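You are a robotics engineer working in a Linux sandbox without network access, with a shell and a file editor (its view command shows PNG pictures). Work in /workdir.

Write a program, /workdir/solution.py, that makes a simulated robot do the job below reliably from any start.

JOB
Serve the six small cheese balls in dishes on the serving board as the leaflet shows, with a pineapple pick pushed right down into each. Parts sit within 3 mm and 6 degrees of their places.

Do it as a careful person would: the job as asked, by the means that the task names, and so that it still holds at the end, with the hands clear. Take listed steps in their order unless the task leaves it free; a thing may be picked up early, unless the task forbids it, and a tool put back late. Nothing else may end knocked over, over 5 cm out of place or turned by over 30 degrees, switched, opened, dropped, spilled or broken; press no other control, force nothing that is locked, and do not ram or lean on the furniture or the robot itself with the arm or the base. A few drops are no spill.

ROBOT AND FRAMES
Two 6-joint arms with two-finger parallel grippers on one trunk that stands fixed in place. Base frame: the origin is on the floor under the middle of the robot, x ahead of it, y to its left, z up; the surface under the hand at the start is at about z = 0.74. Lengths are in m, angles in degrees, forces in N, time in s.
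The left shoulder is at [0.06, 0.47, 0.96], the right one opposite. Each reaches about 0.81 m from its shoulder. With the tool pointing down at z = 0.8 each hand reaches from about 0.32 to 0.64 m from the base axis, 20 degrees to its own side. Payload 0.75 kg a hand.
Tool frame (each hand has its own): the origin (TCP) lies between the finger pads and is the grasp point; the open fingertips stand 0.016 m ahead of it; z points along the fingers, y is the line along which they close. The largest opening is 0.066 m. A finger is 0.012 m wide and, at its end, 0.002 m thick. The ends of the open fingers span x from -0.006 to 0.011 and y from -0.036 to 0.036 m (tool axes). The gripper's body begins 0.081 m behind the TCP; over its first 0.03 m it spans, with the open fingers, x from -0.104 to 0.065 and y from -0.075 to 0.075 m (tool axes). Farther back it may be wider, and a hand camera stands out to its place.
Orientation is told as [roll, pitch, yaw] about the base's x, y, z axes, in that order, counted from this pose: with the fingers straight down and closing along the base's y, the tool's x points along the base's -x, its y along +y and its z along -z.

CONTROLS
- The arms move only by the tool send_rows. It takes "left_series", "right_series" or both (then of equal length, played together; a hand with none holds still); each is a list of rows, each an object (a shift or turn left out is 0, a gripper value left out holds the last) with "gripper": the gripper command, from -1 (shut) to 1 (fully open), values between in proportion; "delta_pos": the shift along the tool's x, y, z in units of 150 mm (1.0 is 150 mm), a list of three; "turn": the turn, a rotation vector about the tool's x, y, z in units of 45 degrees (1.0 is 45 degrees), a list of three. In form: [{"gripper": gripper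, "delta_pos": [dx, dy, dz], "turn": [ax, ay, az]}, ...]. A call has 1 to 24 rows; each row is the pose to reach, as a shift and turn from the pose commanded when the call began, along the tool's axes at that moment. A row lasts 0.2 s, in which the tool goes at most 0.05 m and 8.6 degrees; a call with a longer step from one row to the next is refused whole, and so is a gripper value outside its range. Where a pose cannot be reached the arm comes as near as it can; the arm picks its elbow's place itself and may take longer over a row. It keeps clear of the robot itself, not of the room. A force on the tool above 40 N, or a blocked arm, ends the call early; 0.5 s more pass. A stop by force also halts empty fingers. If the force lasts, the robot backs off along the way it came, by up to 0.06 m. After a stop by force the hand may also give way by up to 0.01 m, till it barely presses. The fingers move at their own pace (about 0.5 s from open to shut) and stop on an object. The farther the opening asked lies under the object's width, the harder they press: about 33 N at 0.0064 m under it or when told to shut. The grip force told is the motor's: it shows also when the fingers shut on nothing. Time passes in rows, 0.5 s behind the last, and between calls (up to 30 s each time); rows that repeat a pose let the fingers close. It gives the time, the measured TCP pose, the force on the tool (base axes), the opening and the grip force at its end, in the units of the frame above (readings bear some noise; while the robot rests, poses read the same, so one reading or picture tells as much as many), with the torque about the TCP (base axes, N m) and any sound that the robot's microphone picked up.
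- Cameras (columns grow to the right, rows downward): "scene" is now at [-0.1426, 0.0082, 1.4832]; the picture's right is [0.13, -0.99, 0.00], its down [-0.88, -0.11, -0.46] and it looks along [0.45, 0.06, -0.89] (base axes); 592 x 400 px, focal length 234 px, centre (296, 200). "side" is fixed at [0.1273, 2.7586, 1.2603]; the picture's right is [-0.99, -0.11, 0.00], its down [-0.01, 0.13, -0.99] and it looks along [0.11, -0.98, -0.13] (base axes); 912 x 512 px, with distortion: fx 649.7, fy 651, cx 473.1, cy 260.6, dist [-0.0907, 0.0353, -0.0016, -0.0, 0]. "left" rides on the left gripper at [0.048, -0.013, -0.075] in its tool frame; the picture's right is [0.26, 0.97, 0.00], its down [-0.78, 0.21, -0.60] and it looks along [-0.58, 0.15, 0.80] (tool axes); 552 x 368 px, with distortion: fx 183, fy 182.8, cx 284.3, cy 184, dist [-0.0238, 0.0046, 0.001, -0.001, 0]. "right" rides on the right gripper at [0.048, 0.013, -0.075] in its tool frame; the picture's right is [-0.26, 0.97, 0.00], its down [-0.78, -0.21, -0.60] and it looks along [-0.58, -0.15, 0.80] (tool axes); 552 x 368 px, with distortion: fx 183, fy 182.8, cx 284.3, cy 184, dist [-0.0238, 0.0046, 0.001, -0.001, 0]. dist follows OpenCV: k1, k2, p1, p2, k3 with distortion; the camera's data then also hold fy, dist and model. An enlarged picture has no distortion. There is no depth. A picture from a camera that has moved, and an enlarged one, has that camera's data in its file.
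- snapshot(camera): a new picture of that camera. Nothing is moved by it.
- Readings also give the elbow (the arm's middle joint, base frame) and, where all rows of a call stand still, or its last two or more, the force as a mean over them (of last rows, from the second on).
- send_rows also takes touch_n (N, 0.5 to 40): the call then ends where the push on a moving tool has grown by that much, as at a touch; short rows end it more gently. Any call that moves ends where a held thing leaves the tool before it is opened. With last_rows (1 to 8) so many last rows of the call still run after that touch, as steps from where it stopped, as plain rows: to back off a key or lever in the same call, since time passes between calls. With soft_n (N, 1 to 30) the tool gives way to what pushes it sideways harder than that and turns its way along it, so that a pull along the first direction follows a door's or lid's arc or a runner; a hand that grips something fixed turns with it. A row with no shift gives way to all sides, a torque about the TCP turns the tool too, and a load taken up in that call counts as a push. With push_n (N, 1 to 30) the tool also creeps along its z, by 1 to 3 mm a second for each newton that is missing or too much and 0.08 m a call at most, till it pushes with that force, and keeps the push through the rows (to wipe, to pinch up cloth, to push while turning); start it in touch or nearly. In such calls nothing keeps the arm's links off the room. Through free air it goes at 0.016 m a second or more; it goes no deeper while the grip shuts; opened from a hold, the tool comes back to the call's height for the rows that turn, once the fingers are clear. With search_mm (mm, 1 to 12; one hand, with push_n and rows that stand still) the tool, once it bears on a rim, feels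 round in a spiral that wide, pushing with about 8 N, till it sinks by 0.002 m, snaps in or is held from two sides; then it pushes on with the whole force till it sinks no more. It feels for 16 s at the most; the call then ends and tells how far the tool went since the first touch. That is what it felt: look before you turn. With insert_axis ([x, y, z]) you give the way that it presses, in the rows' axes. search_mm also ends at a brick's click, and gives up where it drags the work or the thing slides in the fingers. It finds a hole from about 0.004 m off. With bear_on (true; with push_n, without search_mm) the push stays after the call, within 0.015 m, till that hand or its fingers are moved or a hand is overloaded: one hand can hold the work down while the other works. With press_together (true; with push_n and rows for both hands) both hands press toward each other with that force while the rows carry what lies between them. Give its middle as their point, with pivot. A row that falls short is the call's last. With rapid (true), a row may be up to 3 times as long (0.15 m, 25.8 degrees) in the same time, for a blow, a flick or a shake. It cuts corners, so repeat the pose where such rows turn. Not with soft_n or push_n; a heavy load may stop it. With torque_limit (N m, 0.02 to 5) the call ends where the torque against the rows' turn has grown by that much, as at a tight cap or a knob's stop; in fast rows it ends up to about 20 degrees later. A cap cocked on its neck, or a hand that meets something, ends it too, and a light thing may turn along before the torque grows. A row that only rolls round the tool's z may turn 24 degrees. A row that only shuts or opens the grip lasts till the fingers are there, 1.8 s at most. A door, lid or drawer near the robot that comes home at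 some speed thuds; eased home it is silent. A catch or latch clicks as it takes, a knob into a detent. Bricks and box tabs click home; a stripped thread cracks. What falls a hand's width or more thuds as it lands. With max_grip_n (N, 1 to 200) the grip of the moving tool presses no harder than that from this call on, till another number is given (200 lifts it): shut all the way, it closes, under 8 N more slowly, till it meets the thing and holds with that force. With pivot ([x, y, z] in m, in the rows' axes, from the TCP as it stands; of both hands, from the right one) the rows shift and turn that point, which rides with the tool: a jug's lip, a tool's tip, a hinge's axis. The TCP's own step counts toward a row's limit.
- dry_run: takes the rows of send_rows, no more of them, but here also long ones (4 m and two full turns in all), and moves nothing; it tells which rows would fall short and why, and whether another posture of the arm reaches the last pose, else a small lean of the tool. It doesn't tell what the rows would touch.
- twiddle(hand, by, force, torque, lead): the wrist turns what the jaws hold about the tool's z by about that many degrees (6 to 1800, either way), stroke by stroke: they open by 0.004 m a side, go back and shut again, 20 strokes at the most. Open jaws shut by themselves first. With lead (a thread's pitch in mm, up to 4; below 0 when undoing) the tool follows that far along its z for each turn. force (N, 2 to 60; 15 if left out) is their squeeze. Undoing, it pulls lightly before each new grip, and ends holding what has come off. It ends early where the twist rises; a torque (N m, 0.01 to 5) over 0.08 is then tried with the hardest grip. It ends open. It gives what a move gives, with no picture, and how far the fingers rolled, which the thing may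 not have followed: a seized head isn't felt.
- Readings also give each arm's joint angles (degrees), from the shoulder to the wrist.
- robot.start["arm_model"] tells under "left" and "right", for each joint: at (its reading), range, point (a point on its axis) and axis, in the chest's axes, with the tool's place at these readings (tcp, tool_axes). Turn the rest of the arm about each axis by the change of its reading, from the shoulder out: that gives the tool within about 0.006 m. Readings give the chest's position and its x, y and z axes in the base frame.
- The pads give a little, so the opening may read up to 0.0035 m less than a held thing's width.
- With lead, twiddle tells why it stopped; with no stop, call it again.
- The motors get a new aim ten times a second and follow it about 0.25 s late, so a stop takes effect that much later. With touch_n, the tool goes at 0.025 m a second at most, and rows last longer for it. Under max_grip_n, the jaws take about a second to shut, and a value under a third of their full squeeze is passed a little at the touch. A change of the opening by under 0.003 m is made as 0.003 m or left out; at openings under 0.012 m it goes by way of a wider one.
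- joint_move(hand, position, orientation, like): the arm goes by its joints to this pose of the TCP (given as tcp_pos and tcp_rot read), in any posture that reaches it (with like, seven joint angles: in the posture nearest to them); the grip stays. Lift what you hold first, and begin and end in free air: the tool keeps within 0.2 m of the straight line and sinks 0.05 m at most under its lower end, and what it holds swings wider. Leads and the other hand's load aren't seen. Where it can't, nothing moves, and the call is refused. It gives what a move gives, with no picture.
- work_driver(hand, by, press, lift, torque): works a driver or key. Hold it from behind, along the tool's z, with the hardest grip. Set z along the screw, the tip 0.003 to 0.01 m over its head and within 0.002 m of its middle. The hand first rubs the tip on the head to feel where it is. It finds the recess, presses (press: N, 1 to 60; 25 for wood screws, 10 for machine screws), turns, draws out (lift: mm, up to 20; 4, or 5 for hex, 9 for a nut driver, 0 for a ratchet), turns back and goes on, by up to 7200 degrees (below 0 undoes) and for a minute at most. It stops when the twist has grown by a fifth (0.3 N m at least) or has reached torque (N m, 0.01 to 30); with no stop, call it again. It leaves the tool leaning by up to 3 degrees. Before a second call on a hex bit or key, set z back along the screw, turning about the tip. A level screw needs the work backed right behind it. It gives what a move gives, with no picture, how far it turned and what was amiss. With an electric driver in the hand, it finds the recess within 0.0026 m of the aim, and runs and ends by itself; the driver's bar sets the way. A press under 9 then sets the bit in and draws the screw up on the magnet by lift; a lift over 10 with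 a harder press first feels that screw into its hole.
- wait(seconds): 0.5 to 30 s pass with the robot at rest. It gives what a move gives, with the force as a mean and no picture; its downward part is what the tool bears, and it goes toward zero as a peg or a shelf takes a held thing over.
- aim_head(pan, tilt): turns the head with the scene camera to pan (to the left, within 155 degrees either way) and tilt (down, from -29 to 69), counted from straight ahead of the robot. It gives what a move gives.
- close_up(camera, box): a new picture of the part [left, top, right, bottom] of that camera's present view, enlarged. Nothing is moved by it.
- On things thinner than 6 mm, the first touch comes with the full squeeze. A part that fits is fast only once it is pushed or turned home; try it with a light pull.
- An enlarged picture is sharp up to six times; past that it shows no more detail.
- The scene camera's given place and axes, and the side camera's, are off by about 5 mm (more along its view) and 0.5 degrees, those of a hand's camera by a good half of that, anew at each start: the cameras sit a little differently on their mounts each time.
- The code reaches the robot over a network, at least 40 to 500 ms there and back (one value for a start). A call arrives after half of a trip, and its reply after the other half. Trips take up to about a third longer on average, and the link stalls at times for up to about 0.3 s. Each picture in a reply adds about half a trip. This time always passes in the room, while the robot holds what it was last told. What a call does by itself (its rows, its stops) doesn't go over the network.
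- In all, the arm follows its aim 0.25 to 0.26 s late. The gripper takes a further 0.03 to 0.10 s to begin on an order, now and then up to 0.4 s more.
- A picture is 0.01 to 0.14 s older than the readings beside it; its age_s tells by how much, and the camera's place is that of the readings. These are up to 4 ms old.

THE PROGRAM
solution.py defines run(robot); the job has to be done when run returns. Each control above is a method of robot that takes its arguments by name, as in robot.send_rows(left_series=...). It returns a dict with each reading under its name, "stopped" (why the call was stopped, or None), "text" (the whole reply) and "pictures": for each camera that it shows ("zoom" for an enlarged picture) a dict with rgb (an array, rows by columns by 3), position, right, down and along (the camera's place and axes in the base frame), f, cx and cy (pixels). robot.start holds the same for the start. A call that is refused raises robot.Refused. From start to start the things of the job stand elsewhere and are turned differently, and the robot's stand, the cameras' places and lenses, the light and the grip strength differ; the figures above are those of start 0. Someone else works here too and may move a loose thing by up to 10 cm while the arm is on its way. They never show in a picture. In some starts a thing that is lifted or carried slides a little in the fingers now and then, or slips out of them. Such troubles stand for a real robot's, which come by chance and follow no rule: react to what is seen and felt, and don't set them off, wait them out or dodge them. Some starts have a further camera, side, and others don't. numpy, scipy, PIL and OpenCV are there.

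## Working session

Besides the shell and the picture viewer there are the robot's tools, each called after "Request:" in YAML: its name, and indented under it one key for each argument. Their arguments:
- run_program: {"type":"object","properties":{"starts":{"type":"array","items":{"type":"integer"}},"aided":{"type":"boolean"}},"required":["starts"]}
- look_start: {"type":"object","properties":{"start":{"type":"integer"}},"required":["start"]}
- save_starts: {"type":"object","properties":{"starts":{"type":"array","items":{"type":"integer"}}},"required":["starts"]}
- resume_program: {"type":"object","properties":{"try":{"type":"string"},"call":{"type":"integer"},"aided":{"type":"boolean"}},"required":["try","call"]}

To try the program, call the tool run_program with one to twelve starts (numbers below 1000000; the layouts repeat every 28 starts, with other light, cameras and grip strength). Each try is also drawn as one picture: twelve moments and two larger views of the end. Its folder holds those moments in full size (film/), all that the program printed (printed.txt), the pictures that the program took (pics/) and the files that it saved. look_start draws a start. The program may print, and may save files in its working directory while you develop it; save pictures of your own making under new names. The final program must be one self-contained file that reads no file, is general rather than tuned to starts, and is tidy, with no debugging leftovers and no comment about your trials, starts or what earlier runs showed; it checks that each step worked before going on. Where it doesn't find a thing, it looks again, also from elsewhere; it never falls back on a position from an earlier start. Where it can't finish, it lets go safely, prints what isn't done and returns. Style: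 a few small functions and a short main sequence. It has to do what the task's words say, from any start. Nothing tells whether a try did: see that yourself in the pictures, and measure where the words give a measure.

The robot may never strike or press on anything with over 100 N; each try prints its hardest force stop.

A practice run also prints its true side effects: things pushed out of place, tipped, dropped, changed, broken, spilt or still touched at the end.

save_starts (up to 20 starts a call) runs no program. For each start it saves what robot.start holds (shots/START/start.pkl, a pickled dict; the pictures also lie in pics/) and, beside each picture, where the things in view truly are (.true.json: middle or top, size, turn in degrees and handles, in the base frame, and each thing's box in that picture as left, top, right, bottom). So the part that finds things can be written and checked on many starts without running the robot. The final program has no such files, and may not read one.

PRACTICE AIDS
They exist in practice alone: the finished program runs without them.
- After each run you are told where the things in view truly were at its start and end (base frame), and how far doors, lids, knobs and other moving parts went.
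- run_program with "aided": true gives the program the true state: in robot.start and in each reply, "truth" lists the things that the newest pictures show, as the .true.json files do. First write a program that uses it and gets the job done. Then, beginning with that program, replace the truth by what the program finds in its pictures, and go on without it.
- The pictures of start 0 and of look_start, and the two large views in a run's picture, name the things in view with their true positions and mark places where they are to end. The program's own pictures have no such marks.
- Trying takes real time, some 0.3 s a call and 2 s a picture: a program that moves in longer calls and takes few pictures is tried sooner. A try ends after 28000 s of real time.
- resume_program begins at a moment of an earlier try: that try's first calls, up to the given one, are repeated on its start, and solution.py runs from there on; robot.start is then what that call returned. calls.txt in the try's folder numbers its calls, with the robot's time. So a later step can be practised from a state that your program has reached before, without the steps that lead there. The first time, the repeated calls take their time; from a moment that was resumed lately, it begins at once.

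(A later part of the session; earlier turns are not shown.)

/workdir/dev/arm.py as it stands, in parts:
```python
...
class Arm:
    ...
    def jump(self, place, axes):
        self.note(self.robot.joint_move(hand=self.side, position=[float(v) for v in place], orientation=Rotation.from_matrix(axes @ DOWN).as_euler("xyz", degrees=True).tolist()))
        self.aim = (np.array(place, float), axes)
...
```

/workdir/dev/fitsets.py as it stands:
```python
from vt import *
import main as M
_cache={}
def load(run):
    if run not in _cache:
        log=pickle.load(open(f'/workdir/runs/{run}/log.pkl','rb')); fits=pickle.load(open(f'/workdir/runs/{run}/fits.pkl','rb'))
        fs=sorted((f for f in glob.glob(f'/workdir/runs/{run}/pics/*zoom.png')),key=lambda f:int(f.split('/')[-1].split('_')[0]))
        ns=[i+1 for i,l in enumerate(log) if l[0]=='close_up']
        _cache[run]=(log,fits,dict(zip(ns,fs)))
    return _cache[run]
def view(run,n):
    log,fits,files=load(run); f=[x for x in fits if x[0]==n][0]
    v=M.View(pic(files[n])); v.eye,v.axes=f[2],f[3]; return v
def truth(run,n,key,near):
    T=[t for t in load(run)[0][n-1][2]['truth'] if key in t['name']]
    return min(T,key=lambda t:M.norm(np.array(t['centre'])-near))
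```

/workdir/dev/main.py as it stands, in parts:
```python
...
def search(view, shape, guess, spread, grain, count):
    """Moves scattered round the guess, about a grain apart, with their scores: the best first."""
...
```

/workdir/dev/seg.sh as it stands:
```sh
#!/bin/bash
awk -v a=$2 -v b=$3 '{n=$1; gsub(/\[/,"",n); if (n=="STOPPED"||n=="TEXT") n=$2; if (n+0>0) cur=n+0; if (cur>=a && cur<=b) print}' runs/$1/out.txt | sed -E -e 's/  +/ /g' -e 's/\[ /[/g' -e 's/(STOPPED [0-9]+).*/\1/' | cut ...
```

```bash
cd /workdir; dev/seg.sh 021_start21 190 300 | grep -v ' board \|choose' | awk '/ rim /{c++; if(c%2) next} {print}' | sed -E 's/turn\[[^]]*\]//; s/ tilt 0 yaw.*//' | cut -c1-110
```

```text
 190 coat+ q0.68 d[0.2 0.2 1.1]  | true [328. 0. 812.] err [-6.5 -5.4 1.8] tilt 1 yaw 10.0
 190 rim q0.93 d[0. 0. -0.]  | true [328. -1. 769.] err [-6.1 -5.3 -0. ]
 191 go x1 miss [-1.2 -0.1 0.2]
 192 go x1 miss [-0.3 0.2 0.5]
 193 rim q0.80 d[0. 0. 0.4]  | true [328. -1. 769.] err [-6.6 -5.2 0.2]
 193 coat+ q0.63 d[0.6 0.2 1.5]  | true [329. -1. 773.] err [-6.9 -5. 2.3]
 194 go x1 miss [0.3 0.4 0.7]
 195 rim q0.80 d[0. 0. 0.3]  | true [328. -1. 769.] err [-6.6 -5.5 0. ]
 195 coat+ q0.60 d[0.7 0.2 1.5]  | true [329. -1. 773.] err [-6.9 -5.3 2.2]
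 198 go x3 miss [0.5 0.8 0.5]
 199 rim q0.79 d[0. 0. 0.2]  | true [328. -1. 769.] err [-6.3 -5.2 -0.1]
 199 coat+ q0.67 d[0.3 0.2 1.3]  | true [329. 0. 773.] err [-7. -6. 2.1]
 202 go x3 miss [-0. 0.7 0.7]
 203 grip 41.0 -> 40.8 at [320.8 -4.1 770.9] q [60. -41. 79. 5. 30. -7.]
 206 rim q0.93 d[0.1 0.1 -0.1]  | true [328. -1. 769.] err [-6.1 -5.4 -0.3]
 206 coat+ q0.70 d[0.5 2.4 0.1]  | true [329. 1. 773.] err [-6.6 -5.2 0.9]
[206 440s 437s] misfit 0.81 [1, 0, 0, 2, 0, 0]
 208 grip 48.0 -> 48.3 at [320.3 -3.8 830.5] q [60. -47. 77. 4. 38. -6.]
 210 rim q0.93 d[0. 0. -0.1]  | true [328. -1. 769.] err [-6. -5.4 -0.5]
 210 coat+ q0.72 d[0.5 2.3 0.1]  | true [329. 1. 773.] err [-6.6 -5.1 0.7]
 212 go x1 miss [0.5 0.2 1.5]
 213 grip 1.0 -> 36.0 at [323.1 -2.6 772.5] q [60. -40. 78. 5. 30. -8.]
 215 go x2 miss [0.4 -0.3 0.3]
 216 rim q0.83 d[0. 0. 0.4]  | true [328. -1. 769.] err [-7. -4.9 0.1]
 216 coat+ q0.64 d[2.1 -1.9 3. ]  | true [330. -2. 775.] err [-6.9 -5.8 1.7] tilt 1 yaw 12.0
 219 go x3 miss [-0. 0.1 0.5]
 220 rim q0.82 d[0. 0.1 0.3]  | true [328. -1. 769.] err [-6.9 -5. 0.2]
 220 coat+ q0.65 d[0.8 -0.3 1.3]  | true [329. -1. 773.] err [-7.1 -5.3 2.2]
 223 go x3 miss [0.9 0.8 0.4]
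 224 rim q0.83 d[0. 0. 0.3]  | true [327. -1. 769.] err [-6.1 -4.8 0.2]
 224 coat+ q0.64 d[1.8 0.3 1.4]  | true [330. 0. 773.] err [-7.3 -5.5 2.3]
 227 go x3 miss [1. 0.7 1. ]
 228 grip 41.0 -> 40.8 at [322. -1.5 770.5] q [60. -40. 79. 5. 29. -8.]
 231 rim q0.91 d[0.1 0.1 -0.1]  | true [328. -1. 769.] err [-6.2 -5.5 -0.3]
 231 coat+ q0.67 d[2.5 1.4 0.1]  | true [330. 0. 773.] err [-5.8 -5.2 0.9]
[231 480s 476s] misfit 1.23 [1, 0, 0, 2, 0, 0]
 233 grip 48.0 -> 48.3 at [320.6 -3.8 831.6] q [60. -47. 77. 4. 38. -6.]
 235 rim q0.94 d[-0. -0.1 -0.1]  | true [328. -1. 769.] err [-6.3 -5.3 -0.4]
 235 coat+ q0.71 d[2.4 1.3 0.1]  | true [330. 0. 773.] err [-5.9 -5. 0.8]
 237 go x1 miss [-0. -0.5 0.7]
 238 grip 1.0 -> 35.7 at [325.6 -4.6 772.1] q [59. -41. 78. 5. 30. -7.]
 240 go x2 miss [-0.5 -0.6 0.2]
 241 rim q0.81 d[0. 0. 0.3]  | true [327. 0. 769.] err [-6.2 -4.9 0.2]
 241 coat+ q0.55 d[1.7 -2.1 4.1]  | true [329. -2. 777.] err [-6.4 -5. 0.9] tilt 7 yaw 10.0
 244 go x3 miss [0. 0.4 1. ]
 245 rim q0.80 d[0. 0. 0.3]  | true [328. 0. 769.] err [-7.1 -4.8 0.2]
 245 coat+ q0.57 d[0.2 -0.8 2.2]  | true [328. 0. 774.] err [-6.9 -5.6 2.2] tilt 6 yaw 10.0
 248 go x3 miss [0.9 1.8 0.9]
 249 rim q0.82 d[0. 0.1 0.3]  | true [328. 0. 769.] err [-6.9 -4.9 0. ]
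 249 coat+ q0.56 d[1.3 1.3 2.1]  | true [329. 2. 774.] err [-6.6 -5.6 1.8] tilt 5 yaw 10.0
 252 go x3 miss [-0.2 1.2 1.6]
 253 grip 41.0 -> 40.8 at [322.9 -0.5 772.3] q [60. -40. 78. 5. 29. -7.]
 256 rim q0.93 d[0.1 0.1 -0.2]  | true [328. 0. 769.] err [-6.8 -4.6 -0.3]
 256 coat+ q0.70 d[1.6 1.4 0.1]  | true [329. 2. 773.] err [-6.3 -5.3 0.9]
[256 520s 516s] misfit 1.04 [1, 0, 0, 2, 0, 0]
 259 grip 48.0 -> 48.0 at [320.1 -4.4 830.8] q [60. -47. 77. 4. 38. -5.]
 261 rim q0.94 d[0.1 0.1 -0.1]  | true [328. 0. 769.] err [-6.5 -4.5 -0.3]
 261 coat+ q0.72 d[1.5 1.4 0.1]  | true [329. 2. 773.] err [-6.1 -5.2 0.9]
 263 go x1 miss [1. 0.5 0.7]
 264 grip 1.0 -> 36.0 at [325.4 -2.2 772.5] q [60. -40. 77. 5. 31. -7.]
 266 go x2 miss [0.7 -0.7 -0.8]
 267 rim q0.82 d[0. 0. 0.3]  | true [328. 0. 769.] err [-6.6 -5. 0. ]
 267 coat+ q0.61 d[0.7 -3.5 2.6]  | true [329. -3. 775.] err [-6.9 -5.6 1.4] tilt 2 yaw 9.0
 270 go x3 miss [0.9 0.3 0.1]
 271 rim q0.83 d[0. 0.1 0.2]  | true [328. 0. 769.] err [-6.9 -5.4 -0. ]
 271 coat+ q0.61 d[1.7 -0.8 1.2]  | true [330. -1. 773.] err [-7.3 -5.2 1.9]
 274 go x3 miss [-0.1 -0.3 0.8]
 275 rim q0.82 d[0. 0.1 0.2]  | true [328. 0. 769.] err [-6.5 -5.2 0.2]
 275 coat+ q0.62 d[0.4 -1.7 1.2]  | true [328. -1. 773.] err [-6.2 -5.9 2.1]
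 278 go x3 miss [1.2 1. 0.7]
 279 grip 41.0 -> 40.5 at [322.8 -0.1 770.6] q [60. -40. 77. 5. 30. -7.]
 282 rim q0.93 d[0.1 0.1 -0.1]  | true [329. 0. 769.] err [-6.9 -5.3 -0.4]
 282 coat+ q0.69 d[1.1 1. 0.1]  | true [330. 0. 773.] err [-6.9 -4.4 0.9]
[282 561s 554s] misfit 0.94 [1, 0, 0, 2, 0, 0]
 284 grip 48.0 -> 48.0 at [321.4 -3. 831.5] q [60. -47. 77. 5. 38. -7.]
 286 rim q0.94 d[0. 0. -0.1]  | true [329. 0. 769.] err [-7. -5.2 -0.6]
 286 coat+ q0.74 d[1.1 1. 0.1]  | true [330. 0. 773.] err [-6.9 -4.3 0.6]
 290 go x3 miss [1. 0.7 1.8]
 291 grip 1.0 -> 35.7 at [325.6 -3.3 772.6] q [59. -41. 79. 7. 29. -11.]
 293 go x2 miss [0.4 -0.9 -0.5]
 294 rim q0.81 d[0. 0.1 0.3]  | true [329. 0. 769.] err [-6.6 -4.6 0.1]
 294 coat+ q0.61 d[0.7 -2.2 2. ]  | true [330. -2. 774.] err [-6.9 -4.9 1.8] tilt 3 yaw 8.0
 297 go x3 miss [1.4 1. 0.4]
 298 rim q0.82 d[0.1 0.1 0.3]  | true [329. 0. 769.] err [-6.6 -4.6 0.3]
 298 coat+ q0.63 d[2.2 -0.1 1.4]  | true [331. 1. 773.] err [-6.4 -5.8 2.4] tilt 1 yaw 8.0
```

```bash
cd /workdir; dev/seg.sh 021_start27 489 605 | grep -v ' board \|choose\| rim ' | sed -E 's/turn\[[^]]*\]//; s/ yaw.*//' | cut -c1-110;  dev/seg.sh 021_start6 335 353 | grep -v ' board \| rim '; grep -h 'STOPPED 352' runs/021_start6/out.txt
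```

```text
 492 grip 34.0 -> 34.0 at [318.9 -14.3 856.1] q [61. -54. 86. -1. 34. 0.]
 494 coat+ q0.64 d[0.9 2.2 0. ]  | true [317. -16. 773.] err [3.2 1.6 0.5] tilt 0
 494 cherry+ q0.45 d[0.5 -0.4 1.8]  | true [499. -114. 767.5] err [-178.4 99.2 32.3] tilt 0
 496 go x1 miss [-0. 0.6 0.4]
 497 grip 1.0 -> 17.3 at [322. -13. 797.4] q [58. -47. 87. 14. 27. -28.]
 498 go x1 miss [0.9 0.3 -0.2]
 TEXT 500 heard: snap
 501 go x0 miss [0. 0.3 -0. ]
 502 cherry++ q0.60 d[1. 1.3 0.5]  | true [499. -114. 767.5] err [-179.1 98.1 31.9] tilt 0
 503 go x1 miss [-0.5 -0.3 -0.2]
 504 cherry++ q0.57 d[0.1 -1.5 -0.1]  | true [499. -114. 767.5] err [-180. 95.1 31.4] tilt 0
 507 go x3 miss [0.1 -0.9 -0.4]
 508 cherry++ q0.61 d[0.8 -1.9 -0.3]  | true [499. -114. 767.5] err [-179.2 94.6 31.1] tilt 0
 509 go x1 miss [0.2 -0. -0.6]
 510 grip 34.0 -> 34.3 at [317.9 -18.4 796.3] q [55. -46. 85. 25. 34. -54.]
 513 cherry++ q0.76 d[0.2 -2.9 0. ]  | true [499. -114. 767.5] err [-179.8 94. 30.9] tilt 0
[513 1006s 972s] misfit 1.53 [2, 0, 0, 3, 0, 0]
 515 grip 34.0 -> 34.3 at [319.8 -15.6 855.7] q [61. -54. 86. -1. 33. 1.]
 517 cherry++ q0.74 d[0.4 -3.1 0. ]  | true [499. -114. 767.5] err [-179.8 93.4 30.9] tilt 0
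 519 go x1 miss [-0.7 0.4 -0.2]
 520 grip 1.0 -> 17.3 at [319.2 -18.4 796.1] q [55. -46. 85. 25. 34. -55.]
 521 go x1 miss [0.4 0.5 1.1]
 522 cherry++ q0.60 d[0.9 2.4 2.3]  | true [499. -114. 767.5] err [-178.9 99. 33.6] tilt 0
 523 go x1 miss [-0.7 -0.1 0.1]
 524 cherry++ q0.60 d[0.2 -0.9 0.5]  | true [499. -114. 767.5] err [-179.8 95.5 31.9] tilt 0
 527 go x3 miss [0.4 -1.1 -0.3]
 528 cherry++ q0.62 d[0.7 -1.1 -0.2]  | true [499. -114. 767.5] err [-179.5 95.5 30.9] tilt 0
 531 go x3 miss [-0. 0.6 -0.1]
 532 grip 34.0 -> 34.3 at [318. -17. 796.2] q [56. -46. 84. 22. 34. -51.]
 535 cherry++ q0.78 d[1.1 -1.7 0. ]  | true [499. -114. 767.5] err [-179.1 95.3 31.1] tilt 0
[535 1038s 1004s] misfit 1.22 [2, 0, 0, 3, 0, 0]
 543 grip 34.0 -> 34.3 at [318.9 -18.2 855.6] q [-56. -40. 59. -17. 63. 69.]
 545 cherry++ q0.81 d[0.8 -2.7 0. ]  | true [499. -114. 767.5] err [-180.7 92.7 30.7] tilt 0
 548 go x1 miss [-0.1 -0.2 0.1]
 549 grip 1.0 -> 17.3 at [318.7 -23.5 795.9] q [-60. -39. 71. -12. 41. 37.]
 551 go x2 miss [0.3 -0.4 0.5]
 552 cherry++ q0.71 d[0.4 -1.6 1.7]  | true [499. -114. 767.5] err [-180.8 93.8 33.2] tilt 0
 555 go x3 miss [0.6 0.2 0.1]
 556 cherry++ q0.71 d[0.6 1.2 0.4]  | true [499. -114. 767.5] err [-180.6 96.6 31.7] tilt 0
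 557 grip 34.0 -> 34.3 at [318.4 -17.8 796.3] q [-59. -41. 73. -12. 40. 38.]
 560 cherry++ q0.79 d[0.7 2.4 0. ]  | true [499. -114. 767.5] err [-180.3 97.8 31. ] tilt 0
[560 1086s 1039s] misfit 0.82 [2, 0, 0, 3, 0, 0]
 568 grip 34.0 -> 34.3 at [319.8 -15.3 855.8] q [61. -54. 86. -0. 34. 0.]
 570 cherry++ q0.74 d[1. 3.3 0. ]  | true [499. -114. 767.5] err [-179. 100.1 30.9] tilt 0
 572 go x1 miss [-0.9 0.1 -0.2]
 573 grip 1.0 -> 17.3 at [319.9 -12.4 795.8] q [55. -45. 83. 24. 35. -52.]
 575 go x2 miss [0. 0.1 -0.1]
 576 cherry++ q0.61 d[1. -0.1 0.8]  | true [499. -114. 767.5] err [-179. 97. 32.] tilt 0
 577 go x1 miss [-0.7 -0.1 -0. ]
 578 cherry++ q0.59 d[0.1 -0.7 0.3]  | true [499. -114. 767.5] err [-179.6 95.8 31.5] tilt 0
 579 go x1 miss [-0.3 0.1 0.3]
 580 cherry++ q0.60 d[0.6 -0.8 0.2]  | true [499. -114. 767.5] err [-179.3 95.8 31.5] tilt 0
 581 go x1 miss [0.1 0.6 0.3]
 582 grip 34.0 -> 34.3 at [317.4 -17.5 796.4] q [55. -45. 84. 24. 35. -53.]
 585 cherry++ q0.77 d[0.9 -1.7 0. ]  | true [499. -114. 767.5] err [-179.5 95. 31. ] tilt 0
[585 1130s 1075s] misfit 1.21 [2, 0, 0, 3, 0, 0]
 587 grip 34.0 -> 34.3 at [319.9 -15.6 855.6] q [61. -54. 86. -1. 34. 0.]
 589 cherry++ q0.74 d[1. -1.9 0. ]  | true [499. -114. 767.5] err [-179.2 94.8 30.7] tilt 0
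 591 go x1 miss [0.2 0.7 0.1]
 592 grip 1.0 -> 17.3 at [319.1 -18. 795.6] q [55. -45. 84. 24. 35. -54.]
 593 go x1 miss [-0.5 1. 0.3]
 594 cherry++ q0.59 d[0.2 2.3 1.8]  | true [499. -114. 767.5] err [-180.1 98.7 33. ] tilt 0
 596 go x2 miss [0.1 0.4 -0. ]
 597 cherry++ q0.57 d[0.5 -0.4 0.3]  | true [499. -114. 767.5] err [-179.6 96. 31.7] tilt 0
 600 go x3 miss [0.3 0.4 0.2]
 601 cherry++ q0.58 d[0.4 0.1 0.3]  | true [499. -114. 767.5] err [-179.8 96.5 31.5] tilt 0
 602 grip 34.0 -> 34.3 at [318.5 -16.4 796. ] q [55. -46. 85. 24. 33. -52.]
 605 cherry++ q0.78 d[1.2 0.3 0. ]  | true [499. -114. 767.5] err [-179.2 97.1 30.9] tilt 0
[605 1158s 1104s] misfit 0.69 [2, 0, 0, 3, 0, 0]
All six are served.
END calls 609 sim 1170.1 real 1111
[335 721s 730s] survey pick(530,5,798,71) pick(538,-290,768,71) pick(552,-332,768,70) pick(524,-246,768,48) pick(579,-419,768,47)
[335 721s 730s] choose right pick [530.4 5.2 798.5] lean 35 seat 0 goal 0
 339 grip 34.0 -> 34.2 at [531.3 7. 855.6] q [41. -26. 38. 20. 48. -41.]
 341 coat+ q0.65 d[-1.3 1.8 0. ] turn[0. 0. 0.] | true [531. 13. 773.] err [-3.3 -6.8 1.2] tilt 0 yaw -23.0
 341 cherry+ q0.74 d[-0.1 0.3 1.2] turn[-0.6 0.3 2.6] | true [531. 13. 798.5] err [-3.3 -6.6 1.4] tilt 0 yaw -25.0
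 346 go x3 miss [-0.1 1.1 1. ]
 347 grip 1.0 -> 17.2 at [529.2 9.1 800.1] q [43. -23. 43. 17. 38. -36.]
 348 go x1 miss [-0.7 0.7 -0.6]
 TEXT 350 heard: snap
Trouble: row 1 steps farther than a row can; nothing moved
 351 grip 24.2 -> 26.4 at [526.4 4.2 788.4] q [44. -23. 45. 14. 36. -30.]
 STOPPED 352
   STOPPED 352 time: 781.2 | left_tcp_pos: [0.299, 0.47, 1.0462] | left_tcp_rot: [0.0, 0.9, -0.3] | left_wrist_force: [1.0, 0.2, 0.4] | left_ft_torque: [-0.01, 0.01, -0.03] | left_grip_width: 0.0412 | left_grip_force: 0.1 | left_joint angles: [0.0, -22.0, 0.0, 114.8, 0.0, 88.1, -0.3] | left_elbow: [0.003, 0.47, 1.26] | right_tcp_pos: [0.5244, 0.0101, 0.8159] | right_tcp_rot: [-4.8, -33.4, 66.5] | right_wrist_force: [-11.7, -11.6, 0.5
```

```bash
cd /workdir; cat > dev/rows.py <<'E'
import pickle,sys,numpy as np
np.set_printoptions(suppress=True,precision=2,linewidth=170)
L=pickle.load(open(f'/workdir/runs/{sys.argv[1]}/log.pkl','rb'))
for n in range(int(sys.argv[2]),int(sys.argv[3])+1):
    name,k,r=L[n-1]
    if name!='send_rows': print(n,name); continue
    s=[a for a in k if 'series' in a][0]; side=s.split('_')[0]; rows=k[s]
    print(n,len(rows),'rows; first',np.array(rows[0]['delta_pos'])*150,np.array(rows[0]['turn'])*45,'last',np.array(rows[-1]['delta_pos'])*150,'->',np.array(r[side+'_tcp_pos'])*1e3,r[side+'_wrist_force'],r.get('heard') or '',(r['stopped'] or '')[:60])
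E
python3 dev/rows.py 021_start6 346 353; python3 dev/rows.py 021_start19 478 481; python3 dev/rows.py 021_start21 213 229; cat runs/021_start6/calls.txt | sed -n 349,355p | cut -c1-300
```

```text
346 5 rows; first [-6.21  0.6  -5.79] [ 0.2  -0.54  0.1 ] last [-0.19  0.43 -0.5 ] -> [525.9  14.6 810.9] [6.8, 5.1, -0.8]  
347 1 rows; first [0. 0. 0.] [0. 0. 0.] last [0. 0. 0.] -> [526.8  14.7 812.6] [2.4, 1.9, -0.1]  
348 5 rows; first [-9.3   0.24 -8.07] [ 0.47 -0.76 -0.5 ] last [-1.38 -1.19 -2.25] -> [526.6  13.7 813.2] [2.2, 1.8, -1.6]  
349 6 rows; first [18.94  4.12 14.22] [-0.71  2.24  0.12] last [22.66  5.02 16.68] -> [526.3  13.3 812.7] [-4.9, -5.1, 9.8]  
350 6 rows; first [1.8  0.43 1.31] [-0.08  0.23  0.02] last [9.05 2.17 6.5 ] -> [526.1  13.6 811.2] [5.6, 4.3, 13.3] snap 
351 1 rows; first [0. 0. 0.] [0. 0. 0.] last [0. 0. 0.] -> [523.8  10.6 801.4] [1.7, 0.6, 10.2]  
352 9 rows; first [-31.57  -6.18 -26.87] [ 1.36 -3.69 -0.38] last [-44.15  -6.56 -54.78] -> [524.4  10.1 815.9] [-11.7, -11.6, 0.5]  stopped in row 3 (right hand): the held thing left the tool;
353 12 rows; first [-10.23  -4.49 -10.37] [ 0.57 -1.12 -0.04] last [-42.73  -6.32 -63.84] -> [524.4   9.9 890.7] [3.5, 3.5, -1.8]  
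478 7 rows; first [ 5.21  2.03 10.63] [-1.09 -0.48  0.45] last [ 8.21 -0.27 16.07] -> [258.8   1.8 830.6] [-2.4, -4.1, -3.3]  
479 9 rows; first [ 1.83  3.13 10.02] [-0.86 -0.58  0.5 ] last [ 4.36 -0.05 15.4 ] -> [262.1   5.1 825.9] [6.7, 10.0, 10.2]  
480 close_up
481 11 rows; first [  2.61  -5.78 -24.1 ] [2.17 1.38 0.03] last [-16.07  -3.87 -75.74] -> [263.8   7.9 893.4] [-3.1, -5.5, -2.5]  
213 1 rows; first [0. 0. 0.] [0. 0. 0.] last [0. 0. 0.] -> [328.    6.8 791.3] [-0.4, 0.1, -0.4]  
214 5 rows; first [-4.73 -1.77 -7.39] [ 0.04 -0.95  0.08] last [ 0.28 -0.19 -2.83] -> [328.6   4.6 791.3] [5.7, 8.6, -3.4]  
215 5 rows; first [-2.87  0.06 -5.  ] [-0.02 -0.65 -0.1 ] last [-0.03  0.46 -0.39] -> [327.8   4.7 792.5] [1.6, 3.4, -2.0]  
216 close_up
217 6 rows; first [ 2.54 -1.27  6.42] [ 0.01  0.49 -0.25] last [-0.03  0.71  2.98] -> [327.9   6.6 791. ] [1.1, 3.1, -0.1]  
218 5 rows; first [0.88 0.66 0.1 ] [ 0.01 -0.06  0.2 ] last [0.52 0.43 0.3 ] -> [328.2   6.7 790.4] [-0.1, -2.0, -0.1]  
219 5 rows; first [-5.26 -0.3  -6.42] [ 0.21 -1.04 -0.1 ] last [0.6  0.57 0.02] -> [326.5   6.4 790.4] [4.9, 7.4, -0.3]  
220 close_up
221 5 rows; first [ 4.87 -1.05  6.29] [-0.01  0.91 -0.08] last [-0.88 -1.13  0.17] -> [326.2   6.7 790.5] [-0.6, -2.7, 0.2]  
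222 5 rows; first [ 4.78 -1.07  5.66] [0.01 0.58 0.18] last [ 0.23 -0.33  0.39] -> [327.8   6.7 790.4] [0.4, 1.4, 0.4]  
223 5 rows; first [6.46 1.25 6.52] [-0.3   0.74 -0.3 ] last [0.57 0.04 0.21] -> [327.8   6.9 789.8] [3.7, 6.3, 0.3]  
224 close_up
225 5 rows; first [ 2.32 -0.32  5.76] [-0.08  0.58 -0.15] last [-0.94  0.58  0.33] -> [327.7   7.3 789.6] [4.0, 6.8, -0.1]  
226 5 rows; first [0.82 0.96 0.18] [-0.14 -0.05 -0.19] last [0.53 0.18 0.26] -> [327.9   7.7 789.4] [1.9, 3.9, -0.3]  
227 5 rows; first [-5.77  0.73 -6.58] [ 0.05 -1.05 -0.14] last [0.75 0.26 0.09] -> [327.7   7.4 789.6] [4.0, 4.7, -0.4]  
228 1 rows; first [0. 0. 0.] [0. 0. 0.] last [0. 0. 0.] -> [326.9   7.6 789.4] [-0.3, 0.9, -1.6]  
229 9 rows; first [-9.84 -0.72 -8.55] [ 0.13 -1.42 -0.07] last [-19.91   0.85 -42.25] -> [325.5   7.  833.1] [-1.9, -1.7, -2.3]  
349 775.8 s send_rows
350 777.8 s send_rows
351 779.4 s send_rows
352 781.2 s send_rows
353 784.5 s send_rows
354 790.1 s send_rows
355 793.8 s send_rows
```

```bash
cd /workdir/dev; cat > t27.py <<'E'
"""shift between the last look in the fingers and the check"""
from t23 import *
A={'cherry++':[],'coat+':[]}
for run in runs:
    log,fits,files=load(run); txt=open(f'/workdir/runs/{run}/out.txt').read()
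    checks=[int(m[1]) for m in re.finditer(r'\[(\d+) \S+ \S+\] misfit',txt)]
    by={}
    for f in fits: by.setdefault(f[0],{})[f[1]]=f
    for n in checks:
        key=[k for k in A if k in by.get(n,{})]
        if not key: continue
        key=key[0]; g=n-3
        k=log[g-1][1]; s=[a for a in k if 'series' in a]
        if not s or 'gripper' not in k[s[0]][0]: continue
        side=s[0].split('_')[0]; m=max(x for x in by if x<g)
        if key not in by[m] or 'rim' not in by[m]: continue
        pos=lambda i:np.array([l[2][side+'_tcp_pos'] for l in log[:i] if l[0]=='send_rows'][-1])
        moved=pos(g-1)-pos(m); jump=pos(g)-pos(g-1)
        a,b=by[m],by[n]; top=a[key][-1]
        post=(b[key][-1][0]-b['rim'][-1][0])[:2]; d=truth(run,m,'dish',a['rim'][-1][0]); bl=truth(run,m,'ball',np.array(d['centre']))
        fw=-a[key][3][:2,1]/M.norm(a[key][3][:2,1]); R=np.array([fw,[-fw[1],fw[0]]])
        row=[R@(post-(top[0]-dn*top[1][:,2]+moved-a['rim'][-1][0])[:2])*1e3 for dn in (0,0.024,0.039)]
        A[key].append(np.r_[np.ravel(row),(bl['centre'][2]-.775+moved[2])*1e3,(top[0][2]-a['rim'][-1][0][2]-(0.0295 if key=='cherry++' else 0.005))*1e3-(bl['centre'][2]-.775)*1e3,R@jump[:2]*1e3,M.norm(moved)>0,bl['tilt']])
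for k,a in A.items():
    a=np.array(a); print(k,len(a),'\n mean',a.mean(0),'\n sd  ',a.std(0))
    for lo,hi in ((-9,0.3),(0.3,1.3),(1.3,9)):
        s=a[(a[:,6]>=lo)&(a[:,6]<hi)]; print('  h',lo,hi,len(s),s.mean(0),s[:,:6].std(0))
E
python3 t27.py
```

```text
cherry++ 72 
 mean [ 0.34  0.12 -0.17 -0.02 -0.49 -0.11  1.01 -0.29  0.07 -0.05  0.39  0.69] 
 sd   [0.56 0.47 0.51 0.35 0.55 0.39 0.85 0.54 0.56 0.43 0.49 0.62]
  h -9 0.3 20 [ 0.32  0.15 -0.19 -0.03 -0.5  -0.14  0.    0.31  0.24 -0.    0.45  0.75] [0.5  0.5  0.54 0.39 0.6  0.41]
  h 0.3 1.3 30 [ 0.28  0.08 -0.17  0.   -0.45 -0.05  0.93 -0.35 -0.05 -0.04  0.27  0.63] [0.56 0.53 0.53 0.35 0.58 0.37]
  h 1.3 9 22 [ 0.45  0.14 -0.16 -0.05 -0.54 -0.17  2.04 -0.76  0.07 -0.11  0.5   0.73] [0.6  0.34 0.47 0.28 0.44 0.37]
coat+ 70 
 mean [-0.17 -0.   -0.17 -0.   -0.17 -0.    0.65  0.38 -0.25  0.06  0.31  3.97] 
 sd   [ 0.89  0.97  0.89  0.97  0.89  0.97  0.95  0.68  0.66  0.7   0.46 18.32]
  h -9 0.3 34 [-0.23 -0.25 -0.23 -0.25 -0.23 -0.25 -0.05  0.68 -0.22  0.02  0.32  0.21] [0.67 0.59 0.67 0.59 0.67 0.59]
  h 0.3 1.3 27 [-0.15 -0.03 -0.15 -0.03 -0.15 -0.03  0.94  0.19 -0.26 -0.01  0.26  6.33] [1.12 0.6  1.12 0.6  1.12 0.6 ]
  h 1.3 9 9 [ 0.03  1.03  0.03  1.03  0.03  1.03  2.41 -0.18 -0.36  0.45  0.44 11.11] [0.83 1.9  0.83 1.9  0.83 1.9 ]
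```

```bash
cd /workdir/dev; cat > t28.py <<'E'
"""misses step by step in the fine moves"""
from t23 import *
S=[]
for run in runs:
    log=load(run)[0]; lines=open(f'/workdir/runs/{run}/out.txt').read().split('\n')
    for i,l in enumerate(lines):
        m=re.match(r'\s+(\d+) go x(\d+) miss \[(.*)\]',l)
        if not m or m[2]=='0': continue
        n,c=int(m[1]),int(m[2]); miss=np.array(m[3].split(),float)
        if any(log[j][0]!='send_rows' for j in range(n-c,n)): continue
        side=[a for a in log[n-1][1] if 'series' in a][0].split('_')[0]
        prev=[l[2] for l in log[:n-c] if side+'_tcp_pos' in l[2]][-1]
        P=np.array([prev[side+'_tcp_pos']]+[log[j][2][side+'_tcp_pos'] for j in range(n-c,n)])*1e3; E=P-P[-1]+miss
        fine=bool(re.search(r'coat\+|cherry\+\+',lines[i-1])) and M.norm(E[0])<6
        for j in range(c): S.append((fine,j,M.norm(E[j]),*E[j+1],M.norm(E[j+1][:2]),side=='left'))
S=np.array(S)
for fine in (0,1):
  for j in (0,1,2):
    for lo,hi in ((0,1.5),(1.5,3),(3,6),(6,99)):
        s=S[(S[:,0]==fine)&(S[:,1]==j)&(S[:,2]>=lo)&(S[:,2]<hi)]
        if len(s)>4: print('fine',fine,'try',j,'from',lo,hi,len(s),'mean',s[:,3:6].mean(0),'sd',s[:,3:6].std(0),'lateral pct',np.percentile(s[:,6],[25,50,75,90]))
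E
python3 t28.py
```

```text
fine 0 try 0 from 1.5 3 37 mean [-0.21 -0.36  0.03] sd [0.89 0.7  0.84] lateral pct [0.63 0.9  1.42 1.72]
fine 0 try 0 from 3 6 86 mean [ 0.34 -0.03  0.27] sd [1.02 0.84 0.84] lateral pct [0.64 0.9  1.4  1.71]
fine 0 try 0 from 6 99 484 mean [ 0.06 -0.03  0.21] sd [1.01 0.84 1.58] lateral pct [0.54 0.91 1.34 1.84]
fine 0 try 1 from 0 1.5 43 mean [0.17 0.19 0.1 ] sd [0.86 0.71 0.9 ] lateral pct [0.62 1.02 1.2  1.88]
fine 0 try 1 from 1.5 3 169 mean [ 0.18 -0.06  0.35] sd [0.85 0.87 0.99] lateral pct [0.63 0.98 1.41 1.91]
fine 0 try 1 from 3 6 19 mean [-0.11  0.05  0.57] sd [1.26 0.99 1.69] lateral pct [0.97 1.28 1.9  2.18]
fine 0 try 1 from 6 99 5 mean [ 4.96 -0.1  10.72] sd [2.97 3.4  4.63] lateral pct [3.68 5.95 6.37 9.33]
fine 0 try 2 from 0 1.5 20 mean [-0.04  0.02 -0.13] sd [1.02 1.08 0.98] lateral pct [0.78 1.27 1.72 2.2 ]
fine 0 try 2 from 1.5 3 72 mean [ 0.06 -0.08  0.02] sd [0.89 0.85 1.16] lateral pct [0.64 1.02 1.43 1.94]
fine 0 try 2 from 3 6 12 mean [0.42 0.48 1.26] sd [1.3  0.74 2.62] lateral pct [0.71 0.96 1.71 2.67]
fine 1 try 0 from 0 1.5 133 mean [-0.04  0.06  0.38] sd [0.62 0.63 0.79] lateral pct [0.51 0.76 1.08 1.3 ]
fine 1 try 0 from 1.5 3 48 mean [0.13 0.04 0.77] sd [0.74 1.08 1.  ] lateral pct [0.56 0.99 1.52 2.03]
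fine 1 try 0 from 3 6 27 mean [0.39 0.7  1.46] sd [1.09 1.02 1.21] lateral pct [1.06 1.36 1.72 2.63]
fine 1 try 1 from 0 1.5 78 mean [ 0.19 -0.05  0.37] sd [0.71 0.67 0.69] lateral pct [0.58 0.92 1.14 1.46]
fine 1 try 1 from 1.5 3 51 mean [0.38 0.11 0.85] sd [0.66 0.89 0.81] lateral pct [0.72 0.98 1.32 1.7 ]
fine 1 try 1 from 3 6 14 mean [0.3  0.72 1.84] sd [0.98 1.66 1.31] lateral pct [1.26 1.85 2.43 3.08]
fine 1 try 2 from 0 1.5 64 mean [0.16 0.14 0.3 ] sd [0.59 0.67 0.69] lateral pct [0.51 0.79 1.14 1.4 ]
fine 1 try 2 from 1.5 3 40 mean [0.17 0.07 0.71] sd [0.54 1.   0.8 ] lateral pct [0.58 0.93 1.42 1.72]
fine 1 try 2 from 3 6 8 mean [-0.12  1.15  2.35] sd [0.67 1.81 1.16] lateral pct [1.1  2.14 2.8  3.17]
```

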